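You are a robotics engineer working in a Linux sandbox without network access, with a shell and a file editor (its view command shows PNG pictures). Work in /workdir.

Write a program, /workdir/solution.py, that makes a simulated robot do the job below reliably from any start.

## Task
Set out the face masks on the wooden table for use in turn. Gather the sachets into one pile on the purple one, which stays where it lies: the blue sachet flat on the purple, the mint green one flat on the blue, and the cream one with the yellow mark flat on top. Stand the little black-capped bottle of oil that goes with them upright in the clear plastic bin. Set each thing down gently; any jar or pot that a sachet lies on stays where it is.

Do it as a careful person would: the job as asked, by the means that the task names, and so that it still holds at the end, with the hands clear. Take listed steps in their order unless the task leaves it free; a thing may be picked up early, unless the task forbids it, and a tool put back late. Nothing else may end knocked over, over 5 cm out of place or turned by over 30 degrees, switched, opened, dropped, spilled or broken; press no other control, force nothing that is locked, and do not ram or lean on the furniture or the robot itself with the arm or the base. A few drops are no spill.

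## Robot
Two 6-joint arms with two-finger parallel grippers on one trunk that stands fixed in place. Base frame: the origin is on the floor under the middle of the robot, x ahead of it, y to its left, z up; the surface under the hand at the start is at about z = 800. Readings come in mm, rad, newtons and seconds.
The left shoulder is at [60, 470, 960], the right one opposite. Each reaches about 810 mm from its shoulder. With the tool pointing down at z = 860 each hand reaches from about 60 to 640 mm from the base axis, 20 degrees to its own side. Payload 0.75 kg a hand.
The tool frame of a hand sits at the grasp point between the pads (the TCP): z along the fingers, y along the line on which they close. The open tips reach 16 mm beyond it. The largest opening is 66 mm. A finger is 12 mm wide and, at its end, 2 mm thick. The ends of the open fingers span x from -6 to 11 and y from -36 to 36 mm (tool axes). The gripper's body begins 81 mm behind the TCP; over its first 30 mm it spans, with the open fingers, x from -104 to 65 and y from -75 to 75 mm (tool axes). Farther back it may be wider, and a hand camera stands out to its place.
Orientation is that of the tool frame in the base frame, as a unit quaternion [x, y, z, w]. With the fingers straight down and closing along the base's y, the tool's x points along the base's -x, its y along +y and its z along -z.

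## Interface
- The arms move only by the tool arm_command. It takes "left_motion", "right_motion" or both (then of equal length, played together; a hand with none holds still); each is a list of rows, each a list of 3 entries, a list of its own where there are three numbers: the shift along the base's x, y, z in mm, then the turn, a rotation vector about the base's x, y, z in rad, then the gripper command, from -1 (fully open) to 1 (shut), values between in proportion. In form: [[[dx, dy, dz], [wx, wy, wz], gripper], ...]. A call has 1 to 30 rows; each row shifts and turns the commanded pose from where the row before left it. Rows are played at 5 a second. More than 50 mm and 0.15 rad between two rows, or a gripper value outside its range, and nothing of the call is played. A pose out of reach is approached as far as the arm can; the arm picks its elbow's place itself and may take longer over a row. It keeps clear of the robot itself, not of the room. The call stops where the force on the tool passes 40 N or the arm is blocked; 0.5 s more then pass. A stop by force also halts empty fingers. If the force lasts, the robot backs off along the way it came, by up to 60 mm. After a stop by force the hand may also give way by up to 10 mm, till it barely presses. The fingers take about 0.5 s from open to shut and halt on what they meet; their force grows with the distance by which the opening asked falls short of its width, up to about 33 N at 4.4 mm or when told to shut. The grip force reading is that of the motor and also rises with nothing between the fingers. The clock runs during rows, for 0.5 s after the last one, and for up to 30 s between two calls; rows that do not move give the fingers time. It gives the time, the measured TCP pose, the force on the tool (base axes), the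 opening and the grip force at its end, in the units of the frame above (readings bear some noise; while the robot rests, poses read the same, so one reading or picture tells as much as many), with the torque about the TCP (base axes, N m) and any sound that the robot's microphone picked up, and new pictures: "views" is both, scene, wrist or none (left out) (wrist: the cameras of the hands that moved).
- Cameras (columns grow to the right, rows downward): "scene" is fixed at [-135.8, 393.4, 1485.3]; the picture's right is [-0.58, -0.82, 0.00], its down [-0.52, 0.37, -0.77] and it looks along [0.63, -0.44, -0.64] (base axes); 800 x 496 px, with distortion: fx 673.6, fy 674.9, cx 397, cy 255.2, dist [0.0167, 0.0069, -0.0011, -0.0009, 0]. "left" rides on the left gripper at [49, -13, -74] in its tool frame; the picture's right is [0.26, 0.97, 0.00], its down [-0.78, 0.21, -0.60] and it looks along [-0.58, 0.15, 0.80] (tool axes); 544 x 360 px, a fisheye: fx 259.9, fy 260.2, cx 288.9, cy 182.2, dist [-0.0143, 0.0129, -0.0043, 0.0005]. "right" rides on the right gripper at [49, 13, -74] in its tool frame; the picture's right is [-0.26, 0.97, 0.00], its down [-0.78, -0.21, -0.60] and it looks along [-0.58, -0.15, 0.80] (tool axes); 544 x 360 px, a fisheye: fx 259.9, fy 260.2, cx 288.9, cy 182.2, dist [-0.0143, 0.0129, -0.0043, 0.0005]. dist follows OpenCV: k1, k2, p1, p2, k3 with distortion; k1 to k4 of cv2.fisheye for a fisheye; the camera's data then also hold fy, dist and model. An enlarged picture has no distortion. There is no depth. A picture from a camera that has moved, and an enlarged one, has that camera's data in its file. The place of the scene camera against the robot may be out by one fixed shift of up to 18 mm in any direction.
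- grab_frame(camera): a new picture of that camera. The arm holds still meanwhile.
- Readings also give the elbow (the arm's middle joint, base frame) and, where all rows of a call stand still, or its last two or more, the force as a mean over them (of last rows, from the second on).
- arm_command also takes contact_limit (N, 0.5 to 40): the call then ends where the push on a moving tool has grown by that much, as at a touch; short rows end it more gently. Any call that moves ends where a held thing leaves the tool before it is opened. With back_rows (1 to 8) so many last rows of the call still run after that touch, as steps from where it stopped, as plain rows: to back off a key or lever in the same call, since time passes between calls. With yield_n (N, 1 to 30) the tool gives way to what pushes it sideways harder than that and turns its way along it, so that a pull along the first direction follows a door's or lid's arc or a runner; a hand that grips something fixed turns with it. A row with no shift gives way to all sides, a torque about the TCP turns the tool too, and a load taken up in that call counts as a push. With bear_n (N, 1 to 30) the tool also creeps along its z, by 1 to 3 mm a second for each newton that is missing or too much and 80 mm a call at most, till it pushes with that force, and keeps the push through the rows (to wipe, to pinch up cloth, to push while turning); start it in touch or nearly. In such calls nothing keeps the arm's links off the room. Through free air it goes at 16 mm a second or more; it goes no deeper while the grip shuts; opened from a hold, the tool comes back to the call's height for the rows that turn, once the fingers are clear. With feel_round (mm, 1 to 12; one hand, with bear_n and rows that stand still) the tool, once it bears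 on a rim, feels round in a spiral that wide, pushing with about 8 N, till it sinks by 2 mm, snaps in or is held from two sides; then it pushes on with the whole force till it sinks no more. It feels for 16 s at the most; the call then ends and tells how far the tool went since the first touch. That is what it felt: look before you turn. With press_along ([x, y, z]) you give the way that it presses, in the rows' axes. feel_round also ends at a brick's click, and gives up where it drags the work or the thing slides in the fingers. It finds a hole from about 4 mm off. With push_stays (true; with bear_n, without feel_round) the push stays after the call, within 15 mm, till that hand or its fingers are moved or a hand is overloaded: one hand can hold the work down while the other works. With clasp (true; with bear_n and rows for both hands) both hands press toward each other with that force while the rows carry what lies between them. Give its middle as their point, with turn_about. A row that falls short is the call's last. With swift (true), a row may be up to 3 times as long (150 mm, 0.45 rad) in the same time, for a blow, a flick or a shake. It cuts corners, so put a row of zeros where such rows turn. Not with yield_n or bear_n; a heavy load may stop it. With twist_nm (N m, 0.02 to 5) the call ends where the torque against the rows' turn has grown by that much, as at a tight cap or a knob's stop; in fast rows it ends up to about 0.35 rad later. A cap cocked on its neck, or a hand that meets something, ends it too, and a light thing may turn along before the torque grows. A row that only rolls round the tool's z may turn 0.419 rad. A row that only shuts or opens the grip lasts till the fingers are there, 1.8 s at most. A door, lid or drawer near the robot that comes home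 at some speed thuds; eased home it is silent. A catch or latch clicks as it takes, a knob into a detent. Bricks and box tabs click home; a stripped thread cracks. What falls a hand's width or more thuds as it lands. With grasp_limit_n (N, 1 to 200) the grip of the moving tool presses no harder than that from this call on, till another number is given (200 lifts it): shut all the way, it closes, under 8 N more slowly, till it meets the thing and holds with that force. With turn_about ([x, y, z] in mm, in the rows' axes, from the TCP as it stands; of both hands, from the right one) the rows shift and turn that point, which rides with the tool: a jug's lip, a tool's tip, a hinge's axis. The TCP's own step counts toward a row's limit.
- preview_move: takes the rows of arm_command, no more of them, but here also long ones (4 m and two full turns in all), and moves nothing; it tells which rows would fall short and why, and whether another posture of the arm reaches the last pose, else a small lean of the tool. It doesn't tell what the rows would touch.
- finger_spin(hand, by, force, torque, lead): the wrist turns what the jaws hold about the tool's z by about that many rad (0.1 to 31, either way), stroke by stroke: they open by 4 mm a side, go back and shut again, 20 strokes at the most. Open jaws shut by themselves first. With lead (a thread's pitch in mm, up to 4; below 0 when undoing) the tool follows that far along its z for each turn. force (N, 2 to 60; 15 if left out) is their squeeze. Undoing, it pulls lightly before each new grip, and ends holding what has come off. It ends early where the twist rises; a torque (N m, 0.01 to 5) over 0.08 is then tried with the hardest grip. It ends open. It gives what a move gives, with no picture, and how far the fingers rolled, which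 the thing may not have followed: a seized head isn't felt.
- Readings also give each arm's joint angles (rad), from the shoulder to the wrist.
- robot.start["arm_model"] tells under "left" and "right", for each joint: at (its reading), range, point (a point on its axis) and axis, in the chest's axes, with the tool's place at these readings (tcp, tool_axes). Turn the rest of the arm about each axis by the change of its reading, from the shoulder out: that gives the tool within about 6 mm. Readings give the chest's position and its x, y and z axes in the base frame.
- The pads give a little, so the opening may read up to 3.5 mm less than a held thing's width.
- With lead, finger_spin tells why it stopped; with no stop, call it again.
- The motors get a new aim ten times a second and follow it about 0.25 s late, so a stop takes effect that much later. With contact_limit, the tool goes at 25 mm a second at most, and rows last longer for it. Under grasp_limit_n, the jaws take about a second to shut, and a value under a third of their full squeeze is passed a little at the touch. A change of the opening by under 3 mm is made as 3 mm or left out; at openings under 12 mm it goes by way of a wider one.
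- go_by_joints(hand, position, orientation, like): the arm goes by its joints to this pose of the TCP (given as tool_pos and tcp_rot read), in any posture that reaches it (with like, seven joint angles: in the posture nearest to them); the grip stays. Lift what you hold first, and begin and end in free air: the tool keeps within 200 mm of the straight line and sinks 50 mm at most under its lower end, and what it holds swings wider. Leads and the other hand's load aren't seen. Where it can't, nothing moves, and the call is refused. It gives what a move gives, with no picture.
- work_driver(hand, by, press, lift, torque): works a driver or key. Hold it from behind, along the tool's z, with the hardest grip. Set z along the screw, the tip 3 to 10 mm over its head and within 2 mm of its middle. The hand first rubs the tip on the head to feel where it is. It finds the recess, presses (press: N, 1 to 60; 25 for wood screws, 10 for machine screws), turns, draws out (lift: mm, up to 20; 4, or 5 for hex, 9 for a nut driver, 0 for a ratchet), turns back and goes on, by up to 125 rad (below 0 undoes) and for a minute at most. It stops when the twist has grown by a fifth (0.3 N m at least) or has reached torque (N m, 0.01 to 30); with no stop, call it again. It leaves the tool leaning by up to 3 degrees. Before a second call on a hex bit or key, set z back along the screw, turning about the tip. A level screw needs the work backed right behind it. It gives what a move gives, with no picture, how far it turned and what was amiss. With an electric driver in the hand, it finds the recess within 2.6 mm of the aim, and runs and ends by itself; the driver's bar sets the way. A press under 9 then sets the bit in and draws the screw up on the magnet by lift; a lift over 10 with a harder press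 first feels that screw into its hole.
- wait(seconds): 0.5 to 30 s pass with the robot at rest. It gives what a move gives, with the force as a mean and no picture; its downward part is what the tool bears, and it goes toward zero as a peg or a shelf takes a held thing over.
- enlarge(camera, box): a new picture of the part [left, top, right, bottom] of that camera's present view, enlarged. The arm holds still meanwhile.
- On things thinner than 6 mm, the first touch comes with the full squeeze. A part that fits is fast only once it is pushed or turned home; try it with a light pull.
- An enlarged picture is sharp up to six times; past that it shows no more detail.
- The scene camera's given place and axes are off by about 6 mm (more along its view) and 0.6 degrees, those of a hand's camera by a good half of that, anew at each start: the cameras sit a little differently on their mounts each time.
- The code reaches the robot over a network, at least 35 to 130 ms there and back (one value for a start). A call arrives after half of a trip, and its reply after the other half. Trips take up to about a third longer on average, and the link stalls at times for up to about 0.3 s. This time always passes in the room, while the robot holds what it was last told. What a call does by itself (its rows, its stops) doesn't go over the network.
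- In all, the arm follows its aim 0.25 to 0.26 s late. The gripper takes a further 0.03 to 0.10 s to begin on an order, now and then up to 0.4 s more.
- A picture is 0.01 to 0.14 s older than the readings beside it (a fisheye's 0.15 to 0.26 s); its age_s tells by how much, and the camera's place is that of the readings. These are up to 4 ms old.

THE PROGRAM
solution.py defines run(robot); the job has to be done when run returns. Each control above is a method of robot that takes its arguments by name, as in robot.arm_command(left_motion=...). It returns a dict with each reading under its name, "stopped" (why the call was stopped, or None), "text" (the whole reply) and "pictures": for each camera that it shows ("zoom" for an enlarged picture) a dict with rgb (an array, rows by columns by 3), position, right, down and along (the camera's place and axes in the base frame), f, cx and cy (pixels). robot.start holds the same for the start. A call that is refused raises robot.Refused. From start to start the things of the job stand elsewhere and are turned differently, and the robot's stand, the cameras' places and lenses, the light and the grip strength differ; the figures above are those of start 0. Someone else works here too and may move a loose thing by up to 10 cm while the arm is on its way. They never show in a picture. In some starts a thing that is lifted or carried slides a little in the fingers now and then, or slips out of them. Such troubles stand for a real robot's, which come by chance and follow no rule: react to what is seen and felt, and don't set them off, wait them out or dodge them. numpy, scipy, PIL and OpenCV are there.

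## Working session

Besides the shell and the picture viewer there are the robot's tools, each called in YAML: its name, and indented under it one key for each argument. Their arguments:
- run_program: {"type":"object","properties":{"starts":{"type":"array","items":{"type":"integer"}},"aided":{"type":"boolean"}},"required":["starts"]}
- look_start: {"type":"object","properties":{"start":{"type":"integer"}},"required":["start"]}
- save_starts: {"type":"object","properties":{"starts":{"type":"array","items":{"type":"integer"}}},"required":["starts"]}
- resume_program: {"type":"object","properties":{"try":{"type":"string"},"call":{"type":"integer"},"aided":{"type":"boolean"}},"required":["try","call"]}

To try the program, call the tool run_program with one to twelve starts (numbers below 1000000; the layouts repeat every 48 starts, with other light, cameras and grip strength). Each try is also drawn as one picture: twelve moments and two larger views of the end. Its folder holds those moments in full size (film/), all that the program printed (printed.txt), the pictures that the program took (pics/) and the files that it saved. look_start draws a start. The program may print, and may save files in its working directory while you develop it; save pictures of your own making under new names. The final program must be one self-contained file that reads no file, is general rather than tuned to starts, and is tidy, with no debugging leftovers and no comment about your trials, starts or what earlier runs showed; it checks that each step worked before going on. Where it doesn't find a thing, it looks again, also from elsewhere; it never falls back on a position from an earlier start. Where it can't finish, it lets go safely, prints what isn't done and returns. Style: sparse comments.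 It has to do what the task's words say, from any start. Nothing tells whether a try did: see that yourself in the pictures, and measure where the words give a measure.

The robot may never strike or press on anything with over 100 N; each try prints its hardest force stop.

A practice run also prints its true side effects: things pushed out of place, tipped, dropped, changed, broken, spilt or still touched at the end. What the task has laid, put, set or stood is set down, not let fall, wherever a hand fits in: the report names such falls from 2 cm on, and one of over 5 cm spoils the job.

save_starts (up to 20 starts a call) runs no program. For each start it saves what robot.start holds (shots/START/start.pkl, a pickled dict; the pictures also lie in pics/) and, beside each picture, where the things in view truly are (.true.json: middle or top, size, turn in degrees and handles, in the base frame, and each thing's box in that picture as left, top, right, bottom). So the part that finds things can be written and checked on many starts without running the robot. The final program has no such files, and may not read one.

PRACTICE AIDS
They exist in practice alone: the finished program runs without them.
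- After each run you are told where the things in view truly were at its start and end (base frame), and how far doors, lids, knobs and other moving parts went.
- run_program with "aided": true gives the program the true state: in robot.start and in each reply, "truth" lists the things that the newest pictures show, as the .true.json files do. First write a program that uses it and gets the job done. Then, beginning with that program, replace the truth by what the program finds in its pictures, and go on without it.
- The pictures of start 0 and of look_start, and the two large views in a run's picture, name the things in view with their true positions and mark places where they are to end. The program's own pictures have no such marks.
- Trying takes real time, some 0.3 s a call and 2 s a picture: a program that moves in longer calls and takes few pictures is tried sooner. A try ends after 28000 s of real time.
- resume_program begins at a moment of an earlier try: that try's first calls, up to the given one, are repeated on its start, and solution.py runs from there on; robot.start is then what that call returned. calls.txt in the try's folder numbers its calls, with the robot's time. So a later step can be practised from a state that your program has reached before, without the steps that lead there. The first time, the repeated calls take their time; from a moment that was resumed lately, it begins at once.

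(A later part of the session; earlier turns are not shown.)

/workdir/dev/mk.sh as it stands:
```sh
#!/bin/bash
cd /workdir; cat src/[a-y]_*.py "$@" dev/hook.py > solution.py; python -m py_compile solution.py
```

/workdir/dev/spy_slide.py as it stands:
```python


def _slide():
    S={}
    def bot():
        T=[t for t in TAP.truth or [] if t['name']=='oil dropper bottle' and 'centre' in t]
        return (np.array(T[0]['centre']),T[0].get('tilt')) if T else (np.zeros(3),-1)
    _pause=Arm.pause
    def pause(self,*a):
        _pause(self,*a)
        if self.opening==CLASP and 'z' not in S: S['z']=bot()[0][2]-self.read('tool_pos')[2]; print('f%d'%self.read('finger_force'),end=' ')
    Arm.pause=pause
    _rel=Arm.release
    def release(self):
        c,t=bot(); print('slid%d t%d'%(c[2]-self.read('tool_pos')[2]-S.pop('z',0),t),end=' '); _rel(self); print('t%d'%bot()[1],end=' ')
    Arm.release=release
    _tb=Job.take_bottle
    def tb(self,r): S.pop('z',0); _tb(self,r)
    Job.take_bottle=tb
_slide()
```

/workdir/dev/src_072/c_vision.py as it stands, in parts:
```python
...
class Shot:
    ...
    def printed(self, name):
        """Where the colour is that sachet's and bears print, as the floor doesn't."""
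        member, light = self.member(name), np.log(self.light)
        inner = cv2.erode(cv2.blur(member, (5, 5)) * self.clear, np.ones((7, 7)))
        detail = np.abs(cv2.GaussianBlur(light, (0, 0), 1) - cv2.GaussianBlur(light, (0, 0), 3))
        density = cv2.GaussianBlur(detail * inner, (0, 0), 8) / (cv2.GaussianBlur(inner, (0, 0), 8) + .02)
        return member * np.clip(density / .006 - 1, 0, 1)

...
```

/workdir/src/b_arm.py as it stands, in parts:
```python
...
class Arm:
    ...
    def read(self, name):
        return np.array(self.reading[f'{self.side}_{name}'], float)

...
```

View /workdir/view/a.png

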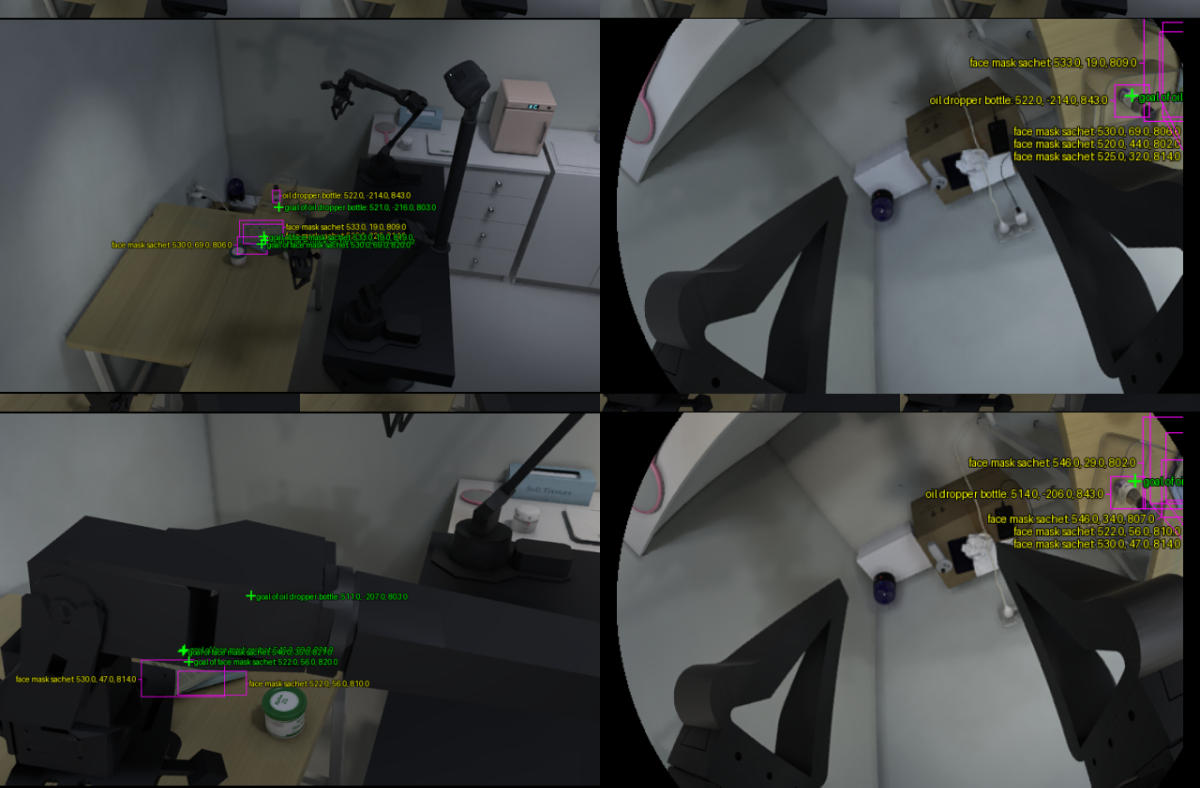

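```bash
cd /workdir; dev/mk.sh dev/spy.py dev/spy_slide.py; grep -h "^mi\|^bl" runs/0[5-7]*_start*/printed.txt | head -0; python - <<'E'
import glob,re
for f in sorted(glob.glob('/workdir/runs/0[5-7]*_start*/printed.txt')):
    k,s=map(int,re.findall(r'\d+',f))
    if s%48 in (12,20):
        t=open(f).read()
        if '\nbl ' in t: print(k,s,s%48,' | '.join(re.sub(r'w\d\.\d/\d+ ','',l)[:60] for l in t.split('\n') if l[:3] in('bl ','mi ','cr ')))
E
```

```text
60 308 20 bl ru f90 p20 <bl0.15 w0.00?27>Setback: the blue sachet is n | bl ru f102 p20 >+26 p47/48 s20 A-10,1,18 B-2,2,16 C-1,-1,0 D | mi lu f90 p20 >-51 p57/58 s0 A-6,-3,16 B4,-4,20 C-3,-5,-2 D- | cr lu f90 p20 T0.21 >-22 p47/48 s0 A-3,-10,14 B1,-10,16 C-3,
61 308 20 bl ru f90 p20 >+35 p47/48 s0 A-8,4,14 B0,5,14 C0,5,0 D0,5,0  | mi lu f90 p20 >-41 p57/58 s0 A-2,-7,18 B3,-7,20 C-6,-7,-2 D- | cr lu f90 p20 >-22 p47/48 s0 A-3,-10,14 B5,-10,14 C0,-9,-2 D
62 308 20 bl ru f90 p20 >+35 p47/48 s0 A-6,1,14 B2,0,14 C-5,1,0 D-5,1,
69 500 20 bl ru f90 p20 >+26 p47/48 s0 (-24 1 t1)  | mi lu f90 p20 >-53 p57/58 s0 (-8 -2 t-3)  | cr lu f90 p20 >-32 p57/58 s0 (-7 -2 t0) 
```

run_program:
  starts: [540,548,12,20,60,68]
  aided: true

```text
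start 540: the program ran to its end; ended at 336 s after 183 calls; force stops 0; side effects: none; picture: runs/092_start540/film.png
truly, at the start (base frame, mm): oil dropper bottle middle [400.0, -8.0, 840.0], turned -90.0 degrees; clear organiser bin top [521.0, -216.0, 803.0], turned -11.0 degrees; face mask sachet middle [370.0, -148.0, 897.0], turned -90.0 degrees; face mask sachet middle [520.0, 44.0, 802.0], turned 174.0 degrees; face mask sachet middle [580.0, 202.0, 855.0], turned -90.0 degrees; face mask sachet middle [380.0, 132.0, 855.0], turned -90.0 degrees; cotton bud pot middle [370.0, -148.0, 847.0], turned -90.0 degrees; lid middle [400.0, -8.0, 874.0], turned -90.0 degrees; clay mask jar middle [380.0, 132.0, 825.0], turned -90.0 degrees; clear organiser bin middle [521.0, -216.0, 837.0], turned -11.0 degrees; face cream jar middle [580.0, 202.0, 825.0], turned -90.0 degrees
truly, at the end (base frame, mm): oil dropper bottle middle [525.0, -216.0, 843.0], turned -114.0 degrees; clear organiser bin top [521.0, -216.0, 803.0], turned -11.0 degrees; face mask sachet middle [514.0, 29.0, 807.0]; face mask sachet middle [520.0, 44.0, 802.0], turned 174.0 degrees; face mask sachet middle [522.0, 20.0, 810.0]; face mask sachet middle [522.0, 30.0, 815.0]
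views 5
bl ru f90 p20 w1.5/2 w1.9/1 >+57 p47/48 s0 o12 (-23 8 t7) 
mi lu f90 p20 w1.9/1 w1.5/0 >-83 p47/48 s0 o20 (-2 4 t6) 
cr lu f90 p20 w1.5/0 w1.1/1 >-23 p57/58 s0 (1 -1 t2) 
bottle r p85 f18 w30.3 w30.3 dz-3 slid0 t1 t0 Done: the sachets are piled and the bottle stands in the bin.
M250

start 548: the program ran to its end; ended at 330 s after 189 calls; force stops 0; side effects: none; picture: runs/092_start548/film.png
truly, at the start (base frame, mm): oil dropper bottle middle [344.0, -10.0, 840.0], turned -90.0 degrees; clear organiser bin top [506.0, -200.0, 803.0], turned 69.0 degrees; face mask sachet middle [314.0, -150.0, 897.0], turned -90.0 degrees; face mask sachet middle [546.0, 29.0, 802.0], turned -33.0 degrees; face mask sachet middle [524.0, 200.0, 855.0], turned -90.0 degrees; face mask sachet middle [324.0, 130.0, 855.0], turned -90.0 degrees; cotton bud pot middle [314.0, -150.0, 847.0], turned -90.0 degrees; lid middle [344.0, -10.0, 874.0], turned -90.0 degrees; clay mask jar middle [324.0, 130.0, 825.0], turned -90.0 degrees; clear organiser bin middle [506.0, -200.0, 837.0], turned 69.0 degrees; face cream jar middle [524.0, 200.0, 825.0], turned -90.0 degrees
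truly, at the end (base frame, mm): oil dropper bottle middle [512.0, -202.0, 843.0], turned -102.0 degrees; clear organiser bin top [509.0, -205.0, 803.0], turned 69.0 degrees; face mask sachet middle [550.0, 36.0, 807.0]; face mask sachet middle [546.0, 29.0, 802.0], turned -33.0 degrees; face mask sachet middle [533.0, 53.0, 810.0]; face mask sachet middle [535.0, 43.0, 814.0]
views 7
bl ru f90 p20 w1.1/1 w1.1/1 >+35 p47/48 s0 (6 4 t2) 
mi lu f90 p20 w2.0/0 w1.5/0 >-51 p57/58 s0 (-26 1 t5) 
cr lu f90 p20 w2.0/3 w2.0/1 >-31 p57/58 s0 (-6 1 t-4) 
bottle r p85 f16 w31.2 w31.2 dz-3 slid-2 t0 t0 Done: the sachets are piled and the bottle stands in the bin.
M254

start 12: the program ran to its end; ended at 313 s after 180 calls; force stops 0; side effects: none; picture: runs/092_start12/film.png
truly, at the start (base frame, mm): oil dropper bottle middle [400.0, -8.0, 840.0], turned -90.0 degrees; clear organiser bin top [521.0, -216.0, 803.0], turned -11.0 degrees; face mask sachet middle [370.0, -148.0, 897.0], turned -90.0 degrees; face mask sachet middle [520.0, 44.0, 802.0], turned 174.0 degrees; face mask sachet middle [580.0, 202.0, 855.0], turned -90.0 degrees; face mask sachet middle [380.0, 132.0, 855.0], turned -90.0 degrees; cotton bud pot middle [370.0, -148.0, 847.0], turned -90.0 degrees; clay mask jar middle [380.0, 132.0, 825.0], turned -90.0 degrees; lid middle [400.0, -8.0, 874.0], turned -90.0 degrees; clear organiser bin middle [521.0, -216.0, 837.0], turned -11.0 degrees; face cream jar middle [580.0, 202.0, 825.0], turned -90.0 degrees
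truly, at the end (base frame, mm): oil dropper bottle middle [528.0, -215.0, 843.0], turned -141.0 degrees; clear organiser bin top [521.0, -216.0, 803.0], turned -11.0 degrees; face mask sachet middle [531.0, 25.0, 807.0]; face mask sachet middle [520.0, 44.0, 802.0], turned 174.0 degrees; face mask sachet middle [545.0, 37.0, 810.0]; face mask sachet middle [539.0, 32.0, 814.0]
views 5
bl ru f90 p20 w2.1/1 w2.1/1 >+57 p47/48 s0 o12 (-7 -6 t-5) 
mi lu f90 p20 w1.4/0 w1.4/1 >-73 p38/39 s0 o20 (-1 -1 t6) 
cr lu f90 p20 w1.4/1 w1.8/0 >-22 p57/58 s0 (9 -4 t-1) 
bottle r p85 f10 w30.8 w30.4 dz-6 slid-1 t0 t0 Done: the sachets are piled and the bottle stands in the bin.
M249

start 20: the program ran to its end; ended at 338 s after 183 calls; force stops 0; side effects: none; picture: runs/092_start20/film.png
truly, at the start (base frame, mm): oil dropper bottle middle [344.0, -10.0, 840.0], turned -90.0 degrees; clear organiser bin top [506.0, -200.0, 803.0], turned 69.0 degrees; face mask sachet middle [314.0, -150.0, 897.0], turned -90.0 degrees; face mask sachet middle [546.0, 29.0, 802.0], turned -33.0 degrees; face mask sachet middle [524.0, 200.0, 855.0], turned -90.0 degrees; face mask sachet middle [324.0, 130.0, 855.0], turned -90.0 degrees; cotton bud pot middle [314.0, -150.0, 847.0], turned -90.0 degrees; lid middle [344.0, -10.0, 874.0], turned -90.0 degrees; clay mask jar middle [324.0, 130.0, 825.0], turned -90.0 degrees; clear organiser bin middle [506.0, -200.0, 837.0], turned 69.0 degrees; face cream jar middle [524.0, 200.0, 825.0], turned -90.0 degrees
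truly, at the end (base frame, mm): oil dropper bottle middle [511.0, -198.0, 843.0], turned -101.0 degrees; clear organiser bin top [508.0, -203.0, 803.0], turned 69.0 degrees; face mask sachet middle [543.0, 32.0, 807.0]; face mask sachet middle [546.0, 29.0, 802.0], turned -33.0 degrees; face mask sachet middle [535.0, 32.0, 811.0]; face mask sachet middle [542.0, 30.0, 815.0]
views 7
bl ru f90 p20 w1.9/0 w1.3/1 >+25 p47/48 s0 (-2 3 t1) 
mi lu f90 p20 w1.9/4 w2.0/1 >-52 p57/58 s0 (-8 -7 t1) 
cr lu f90 p20 w1.3/0 w1.0/1 >-22 p47/48 s0 (-1 0 t5) 
bottle r p85 f15 w31.2 w31.2 dz4 slid-2 t1 t0 Done: the sachets are piled and the bottle stands in the bin.
M253

start 60: the program ran to its end; ended at 313 s after 179 calls; force stops 0; side effects: none; picture: runs/092_start60/film.png
truly, at the start (base frame, mm): oil dropper bottle middle [400.0, -8.0, 840.0], turned -90.0 degrees; clear organiser bin top [521.0, -216.0, 803.0], turned -11.0 degrees; face mask sachet middle [370.0, -148.0, 897.0], turned -90.0 degrees; face mask sachet middle [520.0, 44.0, 802.0], turned 174.0 degrees; face mask sachet middle [580.0, 202.0, 855.0], turned -90.0 degrees; face mask sachet middle [380.0, 132.0, 855.0], turned -90.0 degrees; lid middle [400.0, -8.0, 874.0], turned -90.0 degrees; clay mask jar middle [380.0, 132.0, 825.0], turned -90.0 degrees; cotton bud pot middle [370.0, -148.0, 847.0], turned -90.0 degrees; clear organiser bin middle [521.0, -216.0, 837.0], turned -11.0 degrees; face cream jar middle [580.0, 202.0, 825.0], turned -90.0 degrees
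truly, at the end (base frame, mm): oil dropper bottle middle [523.0, -217.0, 843.0], turned -143.0 degrees; clear organiser bin top [520.0, -220.0, 803.0], turned -11.0 degrees; face mask sachet middle [535.0, 45.0, 807.0]; face mask sachet middle [520.0, 44.0, 802.0], turned 174.0 degrees; face mask sachet middle [542.0, 25.0, 810.0]; face mask sachet middle [534.0, 23.0, 814.0]
views 5
bl ru f90 p20 w1.8/1 w1.8/0 >+47 p47/48 s0 o20 (-3 4 t0) 
mi lu f90 p20 w1.8/0 w1.8/0 >-72 p38/39 s0 o20 (7 -3 t1) 
cr lu f90 p20 w1.0/0 w1.8/1 >-73 p38/39 s0 (9 -1 t0) 
bottle r p85 f9 w31.1 w31.1 dz-4 slid0 t0 t0 Done: the sachets are piled and the bottle stands in the bin.
M250

start 68: the program ran to its end; ended at 353 s after 194 calls; force stops 0; side effects: none; picture: runs/092_start68/film.png
truly, at the start (base frame, mm): oil dropper bottle middle [344.0, -10.0, 840.0], turned -90.0 degrees; clear organiser bin top [506.0, -200.0, 803.0], turned 69.0 degrees; face mask sachet middle [314.0, -150.0, 897.0], turned -90.0 degrees; face mask sachet middle [546.0, 29.0, 802.0], turned -33.0 degrees; face mask sachet middle [524.0, 200.0, 855.0], turned -90.0 degrees; face mask sachet middle [324.0, 130.0, 855.0], turned -90.0 degrees; cotton bud pot middle [314.0, -150.0, 847.0], turned -90.0 degrees; clay mask jar middle [324.0, 130.0, 825.0], turned -90.0 degrees; lid middle [344.0, -10.0, 874.0], turned -90.0 degrees; clear organiser bin middle [506.0, -200.0, 837.0], turned 69.0 degrees; face cream jar middle [524.0, 200.0, 825.0], turned -90.0 degrees
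truly, at the end (base frame, mm): oil dropper bottle middle [507.0, -199.0, 843.0], turned -98.0 degrees; clear organiser bin top [508.0, -204.0, 803.0], turned 68.0 degrees; face mask sachet middle [535.0, 18.0, 807.0]; face mask sachet middle [546.0, 29.0, 802.0], turned -33.0 degrees; face mask sachet middle [528.0, 30.0, 811.0]; face mask sachet middle [541.0, 27.0, 815.0]
truly, parts that move: dial turns from 0 (shut) to 355 (open) degrees: 0 at the start, 0 to 0 on the way, 0 at the end
views 10
bl ru f90 p20 w1.3/0 w1.7/0 >+26 p47/48 s0 (-18 6 t5) 
mi lu f90 p20 w1.0/1 w2.0/1 >-52 p57/58 s0 (-15 -7 t-3) 
cr lu f90 p20 w1.0/1 w1.7/0 >-32 p57/58 s0 (0 2 t1) 
bottle r p85 f14 w31.4 w31.4 dz-0 slid-2 t0 t0 Done: the sachets are piled and the bottle stands in the bin.
M253
```

```bash
cd /workdir; cp dev/final_072.py solution.py
```

```text
(no output)
```

```bash
cd /workdir && ls src dev | head -80 && cat src/[a-y]_*.py > solution.py && wc solution.py && awk 'length>120' solution.py | head && grep -n -i -E "TAP|spy|truth|open\(|pickle|imwrite|np\.save|np\.load" solution.py | head; python -c "import ast;ast.parse(open('solution.py').read())"; cp solution.py dev/final_093.py; cp -r src dev/src_093; md5sum solution.py; ls -d runs/*_start57* runs/*_start58* runs/*_start59* runs/*_start6?? 2>/dev/null
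```

```text
dev:
aid.py
arc.py
arc2.py
arm.py
base.py
bfalse.py
bite.py
bpics.py
bpics2.py
brute.py
brute2.py
bs.npy
bseek.py
bsurvey.py
bsurvey2.py
calls.py
casts.npy
casts.py
deep.py
depthstat.py
e1.py
e2.py
e3.py
e4.py
e5.py
e6.py
ed.py
ends.py
fallen.py
fallen2.py
fallen3.py
final_058.py
final_067.py
final_072.py
fits.py
fitstat.py
fitstat2.py
fitstat3.py
fspan.py
gaps.py
giveup.py
gscore.py
hangs.py
heldpics.py
hook.py
justbottle.py
l1.py
l2.py
lagdata.py
layend.py
laystat.py
ld.py
lib.py
limit.py
lowgrip.py
mk.sh
nobottle.py
offs.py
only_blue.py
only_bottle.py
only_survey.py
pivot.py
plans.py
probe.py
rel.py
room0.py
room1.py
room2.py
seefilm.py
seepics.py
shift.py
side.py
soft.py
spy.py
spy_arc.py
spy_bite.py
spy_nudge.py
spy_slide.py
src_015
 1597  8939 75224 solution.py
4523fdf0a2fde1effa61e4f2f0520f84  solution.py
runs/070_start576
runs/070_start624
runs/070_start672
runs/071_start672
runs/072_start571
runs/074_start571
runs/076_start571
runs/077_start571
runs/078_start571
runs/079_start571
runs/084_start571
runs/086_start571
runs/087_start571
runs/088_start571
runs/089_start571
runs/090_start571
```

```bash
cd /workdir && sed -n 1,560p solution.py
```

```text
"""Piles the face mask sachets on the purple one and stands the oil bottle in the clear bin."""
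import re
from collections import deque, namedtuple
from contextlib import suppress
from functools import partial
from itertools import product

import cv2
import numpy as np
from scipy.spatial.transform import Rotation

# Sizes of the things, in mm. A thing's place is [x, y, z, yaw of its long side].
TABLE = 800.
SACHET = np.array([79., 57.5, 2.5])
STAND_HEIGHTS = (53., 95.)
STAND_RADIUS = 37.
BOTTLE_RADIUS, BOTTLE_HEIGHT = 16., 83.
CAP_RADIUS, CAP_HEIGHT = 12., 18.
BIN, BIN_FLOOR = np.array([103., 73., 37.5]), 3.
ORDER = ('purple', 'blue', 'mint', 'cream')

UP = np.array([0., 0., 1.])
DEG = np.pi / 180


class Trouble(Exception):
    """A step did not go as planned."""


def turn(vector):
    return Rotation.from_rotvec(vector).as_matrix()


def turn_of(matrix):
    return Rotation.from_matrix(matrix).as_rotvec()


def about(axis, angle):
    i, j = (axis + 1) % 3, (axis + 2) % 3
    matrix = np.zeros(np.shape(angle) + (3, 3))
    matrix[..., axis, axis] = 1
    matrix[..., i, i] = matrix[..., j, j] = np.cos(angle)
    matrix[..., j, i] = np.sin(angle)
    matrix[..., i, j] = -np.sin(angle)
    return matrix


def level(angle):
    return np.array([np.cos(angle), np.sin(angle), 0.])


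def wrap(angle, period=2 * np.pi):
    return (angle + period / 2) % period - period / 2


def norm(vector):
    return np.linalg.norm(vector, axis=-1)


def placed(place, points):
    return points @ about(2, place[3]).T + place[:3]


def lies_within(point, place, half):
    return (np.abs((point - place)[:3] @ about(2, place[3])) < half)[:2].all()


# ---------------------------------------------------------------- kinematics

UPPER_ARM, ELBOW_SKEW, FOREARM, HAND, TIP = 305.85, .1959, 300., 199.8, 15.
LOW = np.array([-3.054, -1.815, .035, -3.054, 0., -3.054])
HIGH = np.array([3.054, 1.2217, 2.75, 3.054, 2.199, 3.054])
SHOULDER = {'left': np.array([60., 470., 960.]), 'right': np.array([60., -470., 960.])}
SENSE = {'left': np.array([-1., 1, 1, -1, 1, -1]), 'right': np.ones(6)}
OUTWARD = {'left': 1, 'right': -1}


def links(side, joints):
    q = (joints * SENSE[side]).T
    waist = about(2, q[0])
    elbow = SHOULDER[side] + UPPER_ARM * (waist @ about(1, q[1] + ELBOW_SKEW))[..., 2]
    forearm = waist @ about(1, q[1] + q[2])
    return elbow, elbow + FOREARM * forearm[..., 2], forearm @ about(2, q[3]) @ about(1, q[4]) @ about(2, q[5])


def forward(side, joints):
    _, wrist, axes = links(side, joints)
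    return wrist + HAND * axes[..., 2], axes


def inverse(side, tcp, axes):
    """Joint angles for tool poses, and the wrist's distance from the shoulder."""
    wrist = tcp - HAND * axes[..., 2] - SHOULDER[side]
    x, y, z = wrist.T
    span = norm(wrist)
    bend = np.arccos(np.clip((span ** 2 - UPPER_ARM ** 2 - FOREARM ** 2) / (2 * UPPER_ARM * FOREARM), -1, 1))
    raised = np.arctan2(np.hypot(x, y), z) - np.arctan2(FOREARM * np.sin(bend), UPPER_ARM + FOREARM * np.cos(bend))
    waist = np.arctan2(y, x)
    m = np.swapaxes(about(2, waist) @ about(1, raised + bend), -1, -2) @ axes
    q = [waist, raised - ELBOW_SKEW, bend + ELBOW_SKEW, np.arctan2(m[..., 1, 2], m[..., 0, 2]),
         np.arccos(np.clip(m[..., 2, 2], -1, 1)), np.arctan2(m[..., 2, 1], -m[..., 2, 0])]
    return np.stack(q, -1) * SENSE[side], span


# A waypoint is [x, y, z of the fingertips' middle, heading, pitch below level, opening].
# A hold tells which hand is meant and how it is rolled about its fingers.
Hold = namedtuple('Hold', 'side roll')


def waypoint(tip, heading, pitch, opening):
    return np.array([*tip, heading, pitch, opening], float)


def shifted(point, shift):
    return point + np.r_[shift, 0, 0, 0]


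def opened(way, opening):
    return way * [1, 1, 1, 1, 1, 0] + [0, 0, 0, 0, 0, opening]


def poses(hold, way):
    axes = about(2, way[..., 3]) @ about(1, np.pi / 2 + way[..., 4]) @ about(2, hold.roll)
    return way[..., :3] - TIP * axes[..., 2], axes


def refine(way, step, swing):
    way = np.asarray(way)
    points = [way[:1]]
    for a, b in zip(way, way[1:]):
        count = int(max(norm(b[:3] - a[:3]) / step, np.abs(b[3:5] - a[3:5]).max() / swing)) + 1
        points.append(np.linspace(a, b, count + 1)[1:])
    return np.concatenate(points)


# ---------------------------------------------------------------- moving an arm

# The opening that holds a sachet lightly; under the full squeeze it would twist in the fingers.
PINCH = 1.6
# Fingers that shut any further than this on the bottle follow its shoulder when it slides, and squeeze it out.
CLASP = 2 * BOTTLE_RADIUS - 4
WIDE = 58.


class Arm:
    """One arm. Its joints truly stand `offsets` beyond their readings, and the hand a further `slack` away."""

    def __init__(self, robot, side):
        self.robot, self.side, self.reading = robot, side, robot.start
        self.offsets, self.slack, self.opening, self.wood_hues = np.zeros(6), np.zeros(3), 66., []
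        self.forget_aim()

    def forget_aim(self):
        self.aim, self.trend, self.bias, self.anchored = self.read_pose(), np.zeros(6), np.zeros(6), False

    def anchor(self):
        """Rows count from the commanded pose, which only a move by the joints makes known exactly."""
        tcp, axes = self.read_pose()
        inward = -level(bearing(self.side, tcp))
        for goal in (tcp + 20 * UP, tcp + 10 * UP + 20 * inward, tcp + 35 * inward, tcp):
            with suppress(self.robot.Refused):
                self.reading = self.robot.go_by_joints(
                    hand=self.side, position=goal.tolist(), orientation=Rotation.from_matrix(axes).as_quat().tolist(),
                    like=self.read('joint angles').tolist())
                self.aim, self.anchored = (goal, axes), True
                return

    def read(self, name):
        return np.array(self.reading[f'{self.side}_{name}'], float)

    def read_pose(self):
        return self.read('tool_pos'), Rotation.from_quat(self.read('tcp_rot')).as_matrix()

    def true_pose(self):
        tcp, axes = forward(self.side, self.joints + self.offsets)
        return tcp + self.slack, axes

    def point(self, hold):
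        """The waypoint at which the hand is."""
        tcp, axes = self.true_pose()
        _, across, along = (axes @ about(2, -hold.roll)).T
        heading = np.arctan2(-across[0], across[1])
        return waypoint(tcp + TIP * along, heading, np.arctan2(-along[2], along @ level(heading)), self.opening)

    @property
    def joints(self):
        return np.delete(self.read('joint angles'), 2)

    def lag(self, q):
        """How far friction and weight leave each joint from its command, given the way it last moved."""
        elbow, wrist, axes = links(self.side, q)
        weight = (wrist + 80 * axes[:, 2] - [SHOULDER[self.side], elbow]) @ level(q[0] * SENSE[self.side][0])
        rising = np.array([-3.3, .022 * weight[0] - 6, 0, -4, -4, -4])
        falling = np.array([2.5, .09 * weight[0], .036 * weight[1] + 5, 2.5, 2.5, 2.5])
        return (rising * (1 + self.trend) + falling * (1 - self.trend)) / 2000 + self.bias

    def play(self, aims, strict=True):
        """Leads the command through a list of (tcp, axes, opening); if strict, all of them have to be in reach."""
        steps, rows, (tcp, axes) = [], [], self.aim
        for goal, goal_axes, opening in aims:
            shift, swing = goal - tcp, turn_of(goal_axes @ axes.T)
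            count = int(max(norm(shift) / 48, norm(swing) / .145)) + 1
            steps += [(tcp + shift * t, turn(swing * t) @ axes, opening) for t in np.arange(1, count + 1) / count]
            rows += [[(shift / count).tolist(), (swing / count).tolist(), float(1 - opening / 33)]] * count
            tcp, axes = goal, goal_axes
        done = min(len(rows), 30)
        anchored, self.anchored = self.anchored, False
        self.reading = self.robot.arm_command(**{self.side + '_motion': rows[:done]})
        self.aim, self.opening, stop = steps[done - 1][:2], steps[done - 1][2], self.reading['stopped']
        short = 'out of reach' in self.reading['text']
        # A pad of a light pinch may lose touch for a moment, which the robot takes for a lost hold.
        unloaded = self.opening == PINCH and re.search(r'row (\d+).*left the tool', stop or '')
        if unloaded:
            self.trend, done = np.array([0., 1, 1, 0, 0, 0]), int(unloaded[1])
            self.aim = forward(self.side, self.joints - self.lag(self.joints) + self.bias)
        elif stop or short and strict:
            self.forget_aim()
            raise Trouble(f"the {self.side} arm stopped: {stop or 'out of reach'}")
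        else:
            self.anchored = anchored and not short
        if steps[done:]:
            self.play(steps[done:], strict)

    def follow(self, path, openings):
        aims, before = [], self.joints
        for q, opening in zip(path, openings):
            self.trend, before = np.clip(self.trend + (q - before) / .002, -1, 1), q
            aims.append((*forward(self.side, q - self.lag(q)), opening))
        self.play(aims)

    def settle(self, q):
        goal, goal_axes = forward(self.side, q)
        for _ in range(2):
            tcp, axes = forward(self.side, self.joints)
            if norm(tcp - goal) < 1.8 and norm(turn_of(axes @ goal_axes.T)) < .02:
                break
            miss = np.clip(self.joints - q, -.015, .015)
            self.bias += .7 * miss * (np.abs(self.trend) > .9)
            self.follow([q], [self.opening])

    def solve(self, hold, way):
        tcp, axes = poses(hold, way)
        joints, span = inverse(self.side, tcp - self.slack, axes)
        joints = joints - self.offsets
        joints[..., 2] = np.maximum(joints[..., 2], ELBOW_SKEW + .12)
        if span.max() > 606 or (joints < LOW).any() or (joints > HIGH).any():
            raise Trouble(f'the {self.side} arm cannot take up a planned pose')
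        return joints

    def go(self, hold, way, step=12., exact=False):
        """Goes along waypoints, the first being about where the hand is."""
        way = refine(way, step, step / 200)
        counts = np.abs(np.diff(self.solve(hold, way), axis=0)).max(1) // .12 + 1
        way = np.concatenate([way[:1]] + [np.linspace(a, b, int(n) + 1)[1:] for a, b, n in zip(way, way[1:], counts)])
        path = self.solve(hold, way)
        if np.abs(np.diff(np.r_[[self.joints], path], axis=0)).max() > .6:
            raise Trouble(f'the {self.side} wrist would have to flip')
        self.follow(path[1:], way[1:, 5])
        if exact:
            self.settle(path[-1])

    def swing(self, goal, opening, solids):
        """Goes by the joints, with the shoulder raised on the way as far as is needed to clear things."""
        if not self.anchored:
            self.anchor()
        count = int(np.abs(goal - self.joints).max() / .09) + 3
        straight, arch = np.linspace(self.joints, goal, count), np.sin(np.linspace(0, np.pi, count)) ** .6
        paths = [straight - np.outer(arch, [0, lift, 0, 0, 0, 0]) for lift in (.4, 0, .12, .25)]
        costs = [room_cost(self.side, path + self.offsets, np.full(count, 66.), solids, 45) for path in paths]
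        path = paths[np.argmin(np.add(costs, [.3, 0, .1, .2]))]
        self.bias[:], self.slack[:] = 0, 0
        self.follow(path[1:], np.linspace(self.opening, opening, count)[1:])

    def shift(self, vector, step):
        """Moves straight on from the last command, whatever the arm's lag."""
        (tcp, axes), count = self.aim, int(norm(vector) / step) + 1
        self.play([(tcp + vector * t, axes, self.opening) for t in np.arange(1, count + 1) / count], False)

    def grip(self, opening, rows=4):
        self.play([(*self.aim, value) for value in np.linspace(self.opening, opening, rows + 1)[1:]], False)

    def pinch(self):
        self.grip(PINCH, 1)
        for _ in range(2):
            if self.read('finger_force') > 10:
                self.grip(8, 1)
                self.grip(PINCH, 1)
        self.pause()
        if self.read('width') > PINCH + 2:
            raise Trouble('the fingers have not closed on the sachet')

    def lower(self, hold, point, step=7.):
        """Goes down in steps to a little below a waypoint, or till the hand is held up; tells the height left."""
        left = self.point(hold)[2] - point[2]
        last = shifted(point, left * UP)
        for height in np.arange(left - step, -2 * step, -step):
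            way = np.array([last, shifted(point, height * UP)])
            self.go(hold, way, step / 2)
            last, left = way[1], self.point(hold)[2] - point[2]
            if left > height + 11:
                break
        return left

    def release(self):
        self.grip(self.read('width') + 2, 1)
        self.grip(WIDE, 6)
        self.shift(130 * UP, 8)

    def pause(self, seconds=.5):
        self.reading = self.robot.wait(seconds=seconds)
        if self.reading['stopped']:
            self.forget_aim()

    def shoot(self):
        self.pause()
        return Shot(self.robot.grab_frame(camera=self.side)['pictures'][self.side], self)


# ---------------------------------------------------------------- seeing

# Colours as log(R/G), log(B/G), counted from the table's wood.
HUES = {'purple': (.04, .50), 'blue': (-.222, .52), 'mint': (-.255, .32), 'cream': (-.12, .20)}
GREY = np.array([-.10, .32])


def project(camera, points):
    axes = np.c_[camera['right'], camera['down'], camera['along']]
    x, y, z = np.moveaxis((points - camera['position']) @ axes, -1, 0)
    radius = np.hypot(x, y) + 1e-9
    angle = np.arctan2(radius, z)
    scale = angle * np.polyval([*camera['dist'][3::-1], 1], angle ** 2) / radius
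    return np.stack([camera['f'] * x * scale + camera['cx'], camera['fy'] * y * scale + camera['cy']], -1)


def sample(image, pixels):
    count = pixels.size // 2
    rows = np.zeros((count // 1000 + 1, 1000, 2), np.float32)
    rows.reshape(-1, 2)[:count] = np.clip(pixels.reshape(-1, 2), -9, 9999)
    values = cv2.remap(image, rows, None, cv2.INTER_LINEAR).reshape(-1, *image.shape[2:])
    return values[:count].reshape(pixels.shape[:-1] + image.shape[2:])


def blank(image, pixels, margin):
    hull = cv2.convexHull(np.clip(pixels, -3000, 3000).reshape(-1, 2).astype(np.int32))
    cv2.fillConvexPoly(image, hull, 0)
    cv2.polylines(image, [hull], True, 0, 2 * margin)


def warmest(hues):
    """The hue of the warmest large area, which in most pictures is the table, whatever the camera's colour cast."""
    warmth = hues[:, 0] - hues[:, 1]
    return np.median(hues[warmth > np.percentile(warmth, 93) - .08], 0)


def outline(half, corner, spacing):
    """Points on the straight sides of a rounded rectangle, and their outward normals."""
    points, normals = [], []
    for axis, sign in product((0, 1), (1, -1)):
        normal, along = sign * np.eye(3)[1 - axis], np.eye(3)[axis]
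        for t in np.linspace(-1, 1, int(2 * (half[axis] - corner) / spacing) + 1):
            points.append(normal * half + along * t * (half[axis] - corner))
            normals.append(normal)
    return np.array(points), np.array(normals)


EDGE, EDGE_NORMAL = outline(SACHET, 11, 5.7)
SIDE = np.unique(EDGE_NORMAL, axis=0, return_inverse=True)[1].ravel()
FACE = np.stack(np.meshgrid(np.linspace(-72, 72, 13), np.linspace(-50, 50, 9), 0.), -1).reshape(-1, 3)


def by_side(values):
    return np.bincount(SIDE, values) / np.bincount(SIDE)


class Shot:
    """A picture from a hand, and where its camera truly was."""

    def __init__(self, camera, arm):
        self.camera, self.side, self.joints, self.members = camera, arm.side, arm.joints, {}
        self.read_tcp, self.read_axes = arm.read_pose()
        self.model_tcp, self.model_axes = forward(self.side, self.joints)
        self.tcp, self.tilt, self.slack = self.read_tcp, np.eye(3), np.zeros(6)
        self.rgb = cv2.GaussianBlur(camera['rgb'].astype(np.float32), (0, 0), .7) + 1
        hue = np.log(self.rgb[..., ::2] / self.rgb[..., 1:2])
        smooth, lit = cv2.blur(hue, (5, 5)), self.rgb[..., 1] > 25
        arm.wood_hues.append(warmest(smooth[lit]))
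        table = np.median(arm.wood_hues, 0)
        for _ in range(2):
            wood = lit & (norm(smooth - table) < .1)
            if wood.mean() < .002:
                raise Trouble('a picture shows no table')
            table = np.median(smooth[wood], 0)
        self.hue = hue - table
        self.light = self.rgb[..., 1] / np.median(self.rgb[..., 1][wood])
        row, column = np.indices(wood.shape)
        self.clear = (np.hypot(column - camera['cx'], row - camera['cy']) < 1.05 * camera['f']).astype(np.float32)
        finger = FINGER * [1.1, 1, 1] + [0, arm.read('width') / 2, 0]
        for sign in (1, -1):
            blank(self.clear, project(camera, finger * [1, sign, 1] @ self.read_axes.T + self.read_tcp), 5)

    def calibrate(self, calibration):
        """Takes joint offsets, and the shift and turn of the camera on its mount."""
        tcp, axes = forward(self.side, self.joints + calibration[:6])
        self.tcp = self.read_tcp + tcp - self.model_tcp + axes @ calibration[6:9] + self.slack[:3]
        self.tilt = turn(self.slack[3:]) @ axes @ turn(calibration[9:]) @ self.model_axes.T

    def member(self, name):
        """How well each pixel has that sachet's colour, which its print draws towards grey."""
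        if name not in self.members:
            offset, fade = self.hue - HUES[name], GREY - HUES[name]
            share = np.clip(offset @ fade / (fade @ fade), -.5, .35)
            match = np.clip((.11 - norm(offset - share[..., None] * fade)) / .06, 0, 1)
            self.members[name] = (match * np.clip((self.light - .25) / .15, 0, 1)).astype(np.float32)
        return self.members[name]

    def printed(self, name):
        """Where the colour is that sachet's and bears print, as the floor doesn't."""
        member, light = self.member(name), np.log(self.light)
        inner = cv2.erode(cv2.blur(member, (5, 5)) * self.clear, np.ones((7, 7)))
        detail = np.abs(cv2.GaussianBlur(light, (0, 0), 1) - cv2.GaussianBlur(light, (0, 0), 3))
        density = cv2.GaussianBlur(detail * inner, (0, 0), 8) / (cv2.GaussianBlur(inner, (0, 0), 8) + .02)
        return member * np.clip(density / .006 - 1, 0, 1)

    def wood(self):
        return (norm(cv2.blur(self.hue, (3, 3))) < .12).astype(np.float32)

    def glass(self):
        """Whatever isn't wood, with the gaps filled through which the wood shows."""
        kernel = cv2.getStructuringElement(cv2.MORPH_ELLIPSE, (13, 13))
        return cv2.morphologyEx(1 - self.wood(), cv2.MORPH_CLOSE, kernel)

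    def black(self):
        """Dark grey, or so dark that the hue is only that of the light."""
        grey = np.clip((.7 - self.light) / .2, 0, 1) * np.clip((self.hue[..., 1] - .08) / .14, 0, 1)
        return np.maximum(grey, np.clip((.42 - self.light) / .1, 0, 1))

    def lines(self, sachets):
        """Thin dark or grey lines, which is all that shows of clear plastic."""
        kernel = cv2.getStructuringElement(cv2.MORPH_ELLIPSE, (7, 7))
        depth = sum(weight * np.minimum(cv2.morphologyEx(image, cv2.MORPH_BLACKHAT, kernel) / .08, 1)
                    for image, weight in ((np.log(self.light), 1), (-self.hue[..., 1], .7))) * (self.light > .25)
        depth -= cv2.GaussianBlur(depth, (0, 0), 5)
        for place in sachets.values():
            blank(depth, self.pixels(placed(place, EDGE + 4 * EDGE_NORMAL)), 4)
        return depth

    def pixels(self, points):
        return project(self.camera, (points - self.tcp) @ self.tilt + self.read_tcp)

    @property
    def eye(self):
        return self.tilt @ (self.camera['position'] - self.read_tcp) + self.tcp

    def covered(self, points, sachets, name=None):
        """Which points lie behind one of the other sachets."""
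        eye, hidden = self.eye, np.zeros(points.shape[:-1], bool)
        for other, place in sachets.items():
            if other != name:
                share = (place[2] - eye[2]) / (points[..., 2] - eye[2])
                local = (eye + share[..., None] * (points - eye) - place[:3]) @ about(2, place[3])
                hidden |= (share > 0) & (share < 1) & (np.abs(local[..., :2]) < SACHET[:2] + 3).all(-1)
        return hidden

    def shows(self, points, sachets, name=None):
        return (sample(self.clear, self.pixels(points)) > .99) & ~self.covered(points, sachets, name)

    def profiles(self, points, normals, offsets):
        """Pixels on short lines across an outline, with the outline's own pixels and normals in the picture."""
        at = self.pixels(points)
        along = self.pixels(points + np.cross(normals, UP)) - at
        along /= norm(along)[:, None] + 1e-9
        across = along[:, ::-1] * [1, -1]
        across *= np.sign(((self.pixels(points + normals) - at) * across).sum(1))[:, None]
        lines = at[:, None] + offsets[:, None] * across[:, None]
        return lines[:, :, None] + np.array([[-1], [0], [1]]) * along[:, None, None], at, across

    def sachet_edges(self, name, sachets, reach):
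        """Which points of the sachet's outline show within `reach` pixels of their place, their pixels and normals."""
        points, half = placed(sachets[name], EDGE), 6
        offsets = np.arange(-reach - half / 2, reach + half / 2 + .1, .5)
        lines, at, across = self.profiles(points, EDGE_NORMAL @ about(2, sachets[name][3]).T, offsets)
        total = np.pad(sample(self.member(name), lines).mean(2).cumsum(1), ((0, 0), (1, 0)))
        step = (2 * total[:, half:-half] - total[:, :-2 * half] - total[:, 2 * half:]) / half
        start = np.argmax(step - .15 * np.abs(offsets[half:1 - half]) / reach, 1)
        each = np.arange(len(points))
        window = lines[each[:, None], start[:, None] + np.arange(2 * half)]
        colour = sample(self.rgb, window).mean(2)
        inside, outside = colour[:, :2].mean(1), colour[:, -2:].mean(1)
        change = inside - outside
        share = ((colour - outside[:, None]) * change[:, None]).sum(-1) / (norm(change)[:, None] ** 2 + 1e-6)
        found = offsets[start] - .25 + np.clip(share, 0, 1).sum(1) / 2
        behind_robot = (outside[:, 1] < .45 * inside[:, 1]) & (outside[:, 2] > .85 * outside[:, 1])
        good = ((step[each, start] > .45) & (sample(self.clear, window).min((1, 2)) > .99)
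                & ~behind_robot & ~self.covered(points, sachets, name))
        return np.flatnonzero(good), (at + found[:, None] * across)[good], across[good]

    def open_edge(self, name, sachets):
        """How many points of a sachet's outline could show, being neither hidden nor in front of the dark robot."""
        points = placed(sachets[name], EDGE + 4 * EDGE_NORMAL)
        return self.shows(points, sachets, name) @ (1 - sample(self.black(), self.pixels(points)))

    def spill(self, name, sachets):
        """How much of what lies just outside a sachet has its colour, on the side with the most."""
        points = placed(sachets[name], EDGE + 18 * EDGE_NORMAL)
        return by_side(self.shows(points, sachets, name) * sample(self.printed(name), self.pixels(points))).max()

    def share(self, evidence, name, sachets):
        """The mean of a picture's evidence over a sachet's place; not a number where too little of it shows."""
        points = placed(sachets[name], FACE)
        values = sample(evidence, self.pixels(points))[self.shows(points, sachets, name)]
        return values.mean() if len(values) > len(FACE) / 4 else np.nan

    def tint(self, name, sachets):
        return self.share(self.member(name), name, sachets)

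    def align(self, sachets, span):
        """The slack that turns the camera, by up to `span`, to where the sachets' colours match best."""
        eye, angles = self.eye, np.linspace(-span, span, 2 * int(span / .012) + 1)
        swings = np.array([a * self.camera['right'] + b * self.camera['down'] for a, b in product(angles, angles)])
        turns, scores = turn(swings), -.03 * norm(swings) / span
        for name, place in sachets.items():
            for pattern, weight in ((FACE, 1), ((EDGE + 8 * EDGE_NORMAL)[::2], -.7)):
                points = placed(place, pattern)
                pixels = self.pixels((points[~self.covered(points, sachets, name)] - eye) @ turns + eye)
                votes = (sample(self.member(name), pixels) - .3) * sample(self.clear, pixels)
                scores += weight * votes.sum(1) / len(pattern)
        best = np.argmax(scores)
        return np.r_[turns[best] @ (self.tcp - eye) + eye - self.tcp, swings[best]]


# ---------------------------------------------------------------- the estimate of the scene

SLOTS = {'left': slice(0, 12), 'right': slice(12, 24),
         **{name: slice(24 + 4 * i, 28 + 4 * i) for i, name in enumerate(ORDER + ('bottle', 'bin'))}}
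ARM_DOUBT = [.02, .008, .01, .04, .03, .025] + [2.5] * 3 + [.005] * 3
SLACK_DOUBT = np.array([1.3] * 3 + [.004] * 3)


class World:
    """One Gaussian estimate of the arms' calibration and the things' places, bettered by each picture."""

    def __init__(self):
        self.mean, self.known, self.table = np.zeros(48), set(), None
        self.spread = np.diag(np.r_[ARM_DOUBT, ARM_DOUBT, np.ones(24)] ** 2)

    def __getitem__(self, name):
        return self.mean[SLOTS[name]].copy()

    def put(self, name, place, doubt):
        slot = SLOTS[name]
        self.spread[slot], self.spread[:, slot] = 0, 0
        self.mean[slot], self.spread[slot, slot] = place, np.diag(np.square(doubt))
        self.known.add(name)

    def put_beside(self, name, place):
        """Notes a thing so that it shares in later corrections to the purple sachet's place."""
        self.put(name, place, [1, 1, 1, .01])
        own, other = np.r_[SLOTS[name]][:2], np.r_[SLOTS['purple']][:2]
        self.spread[own] += self.spread[other]
        self.spread[:, own] += self.spread[:, other]
```

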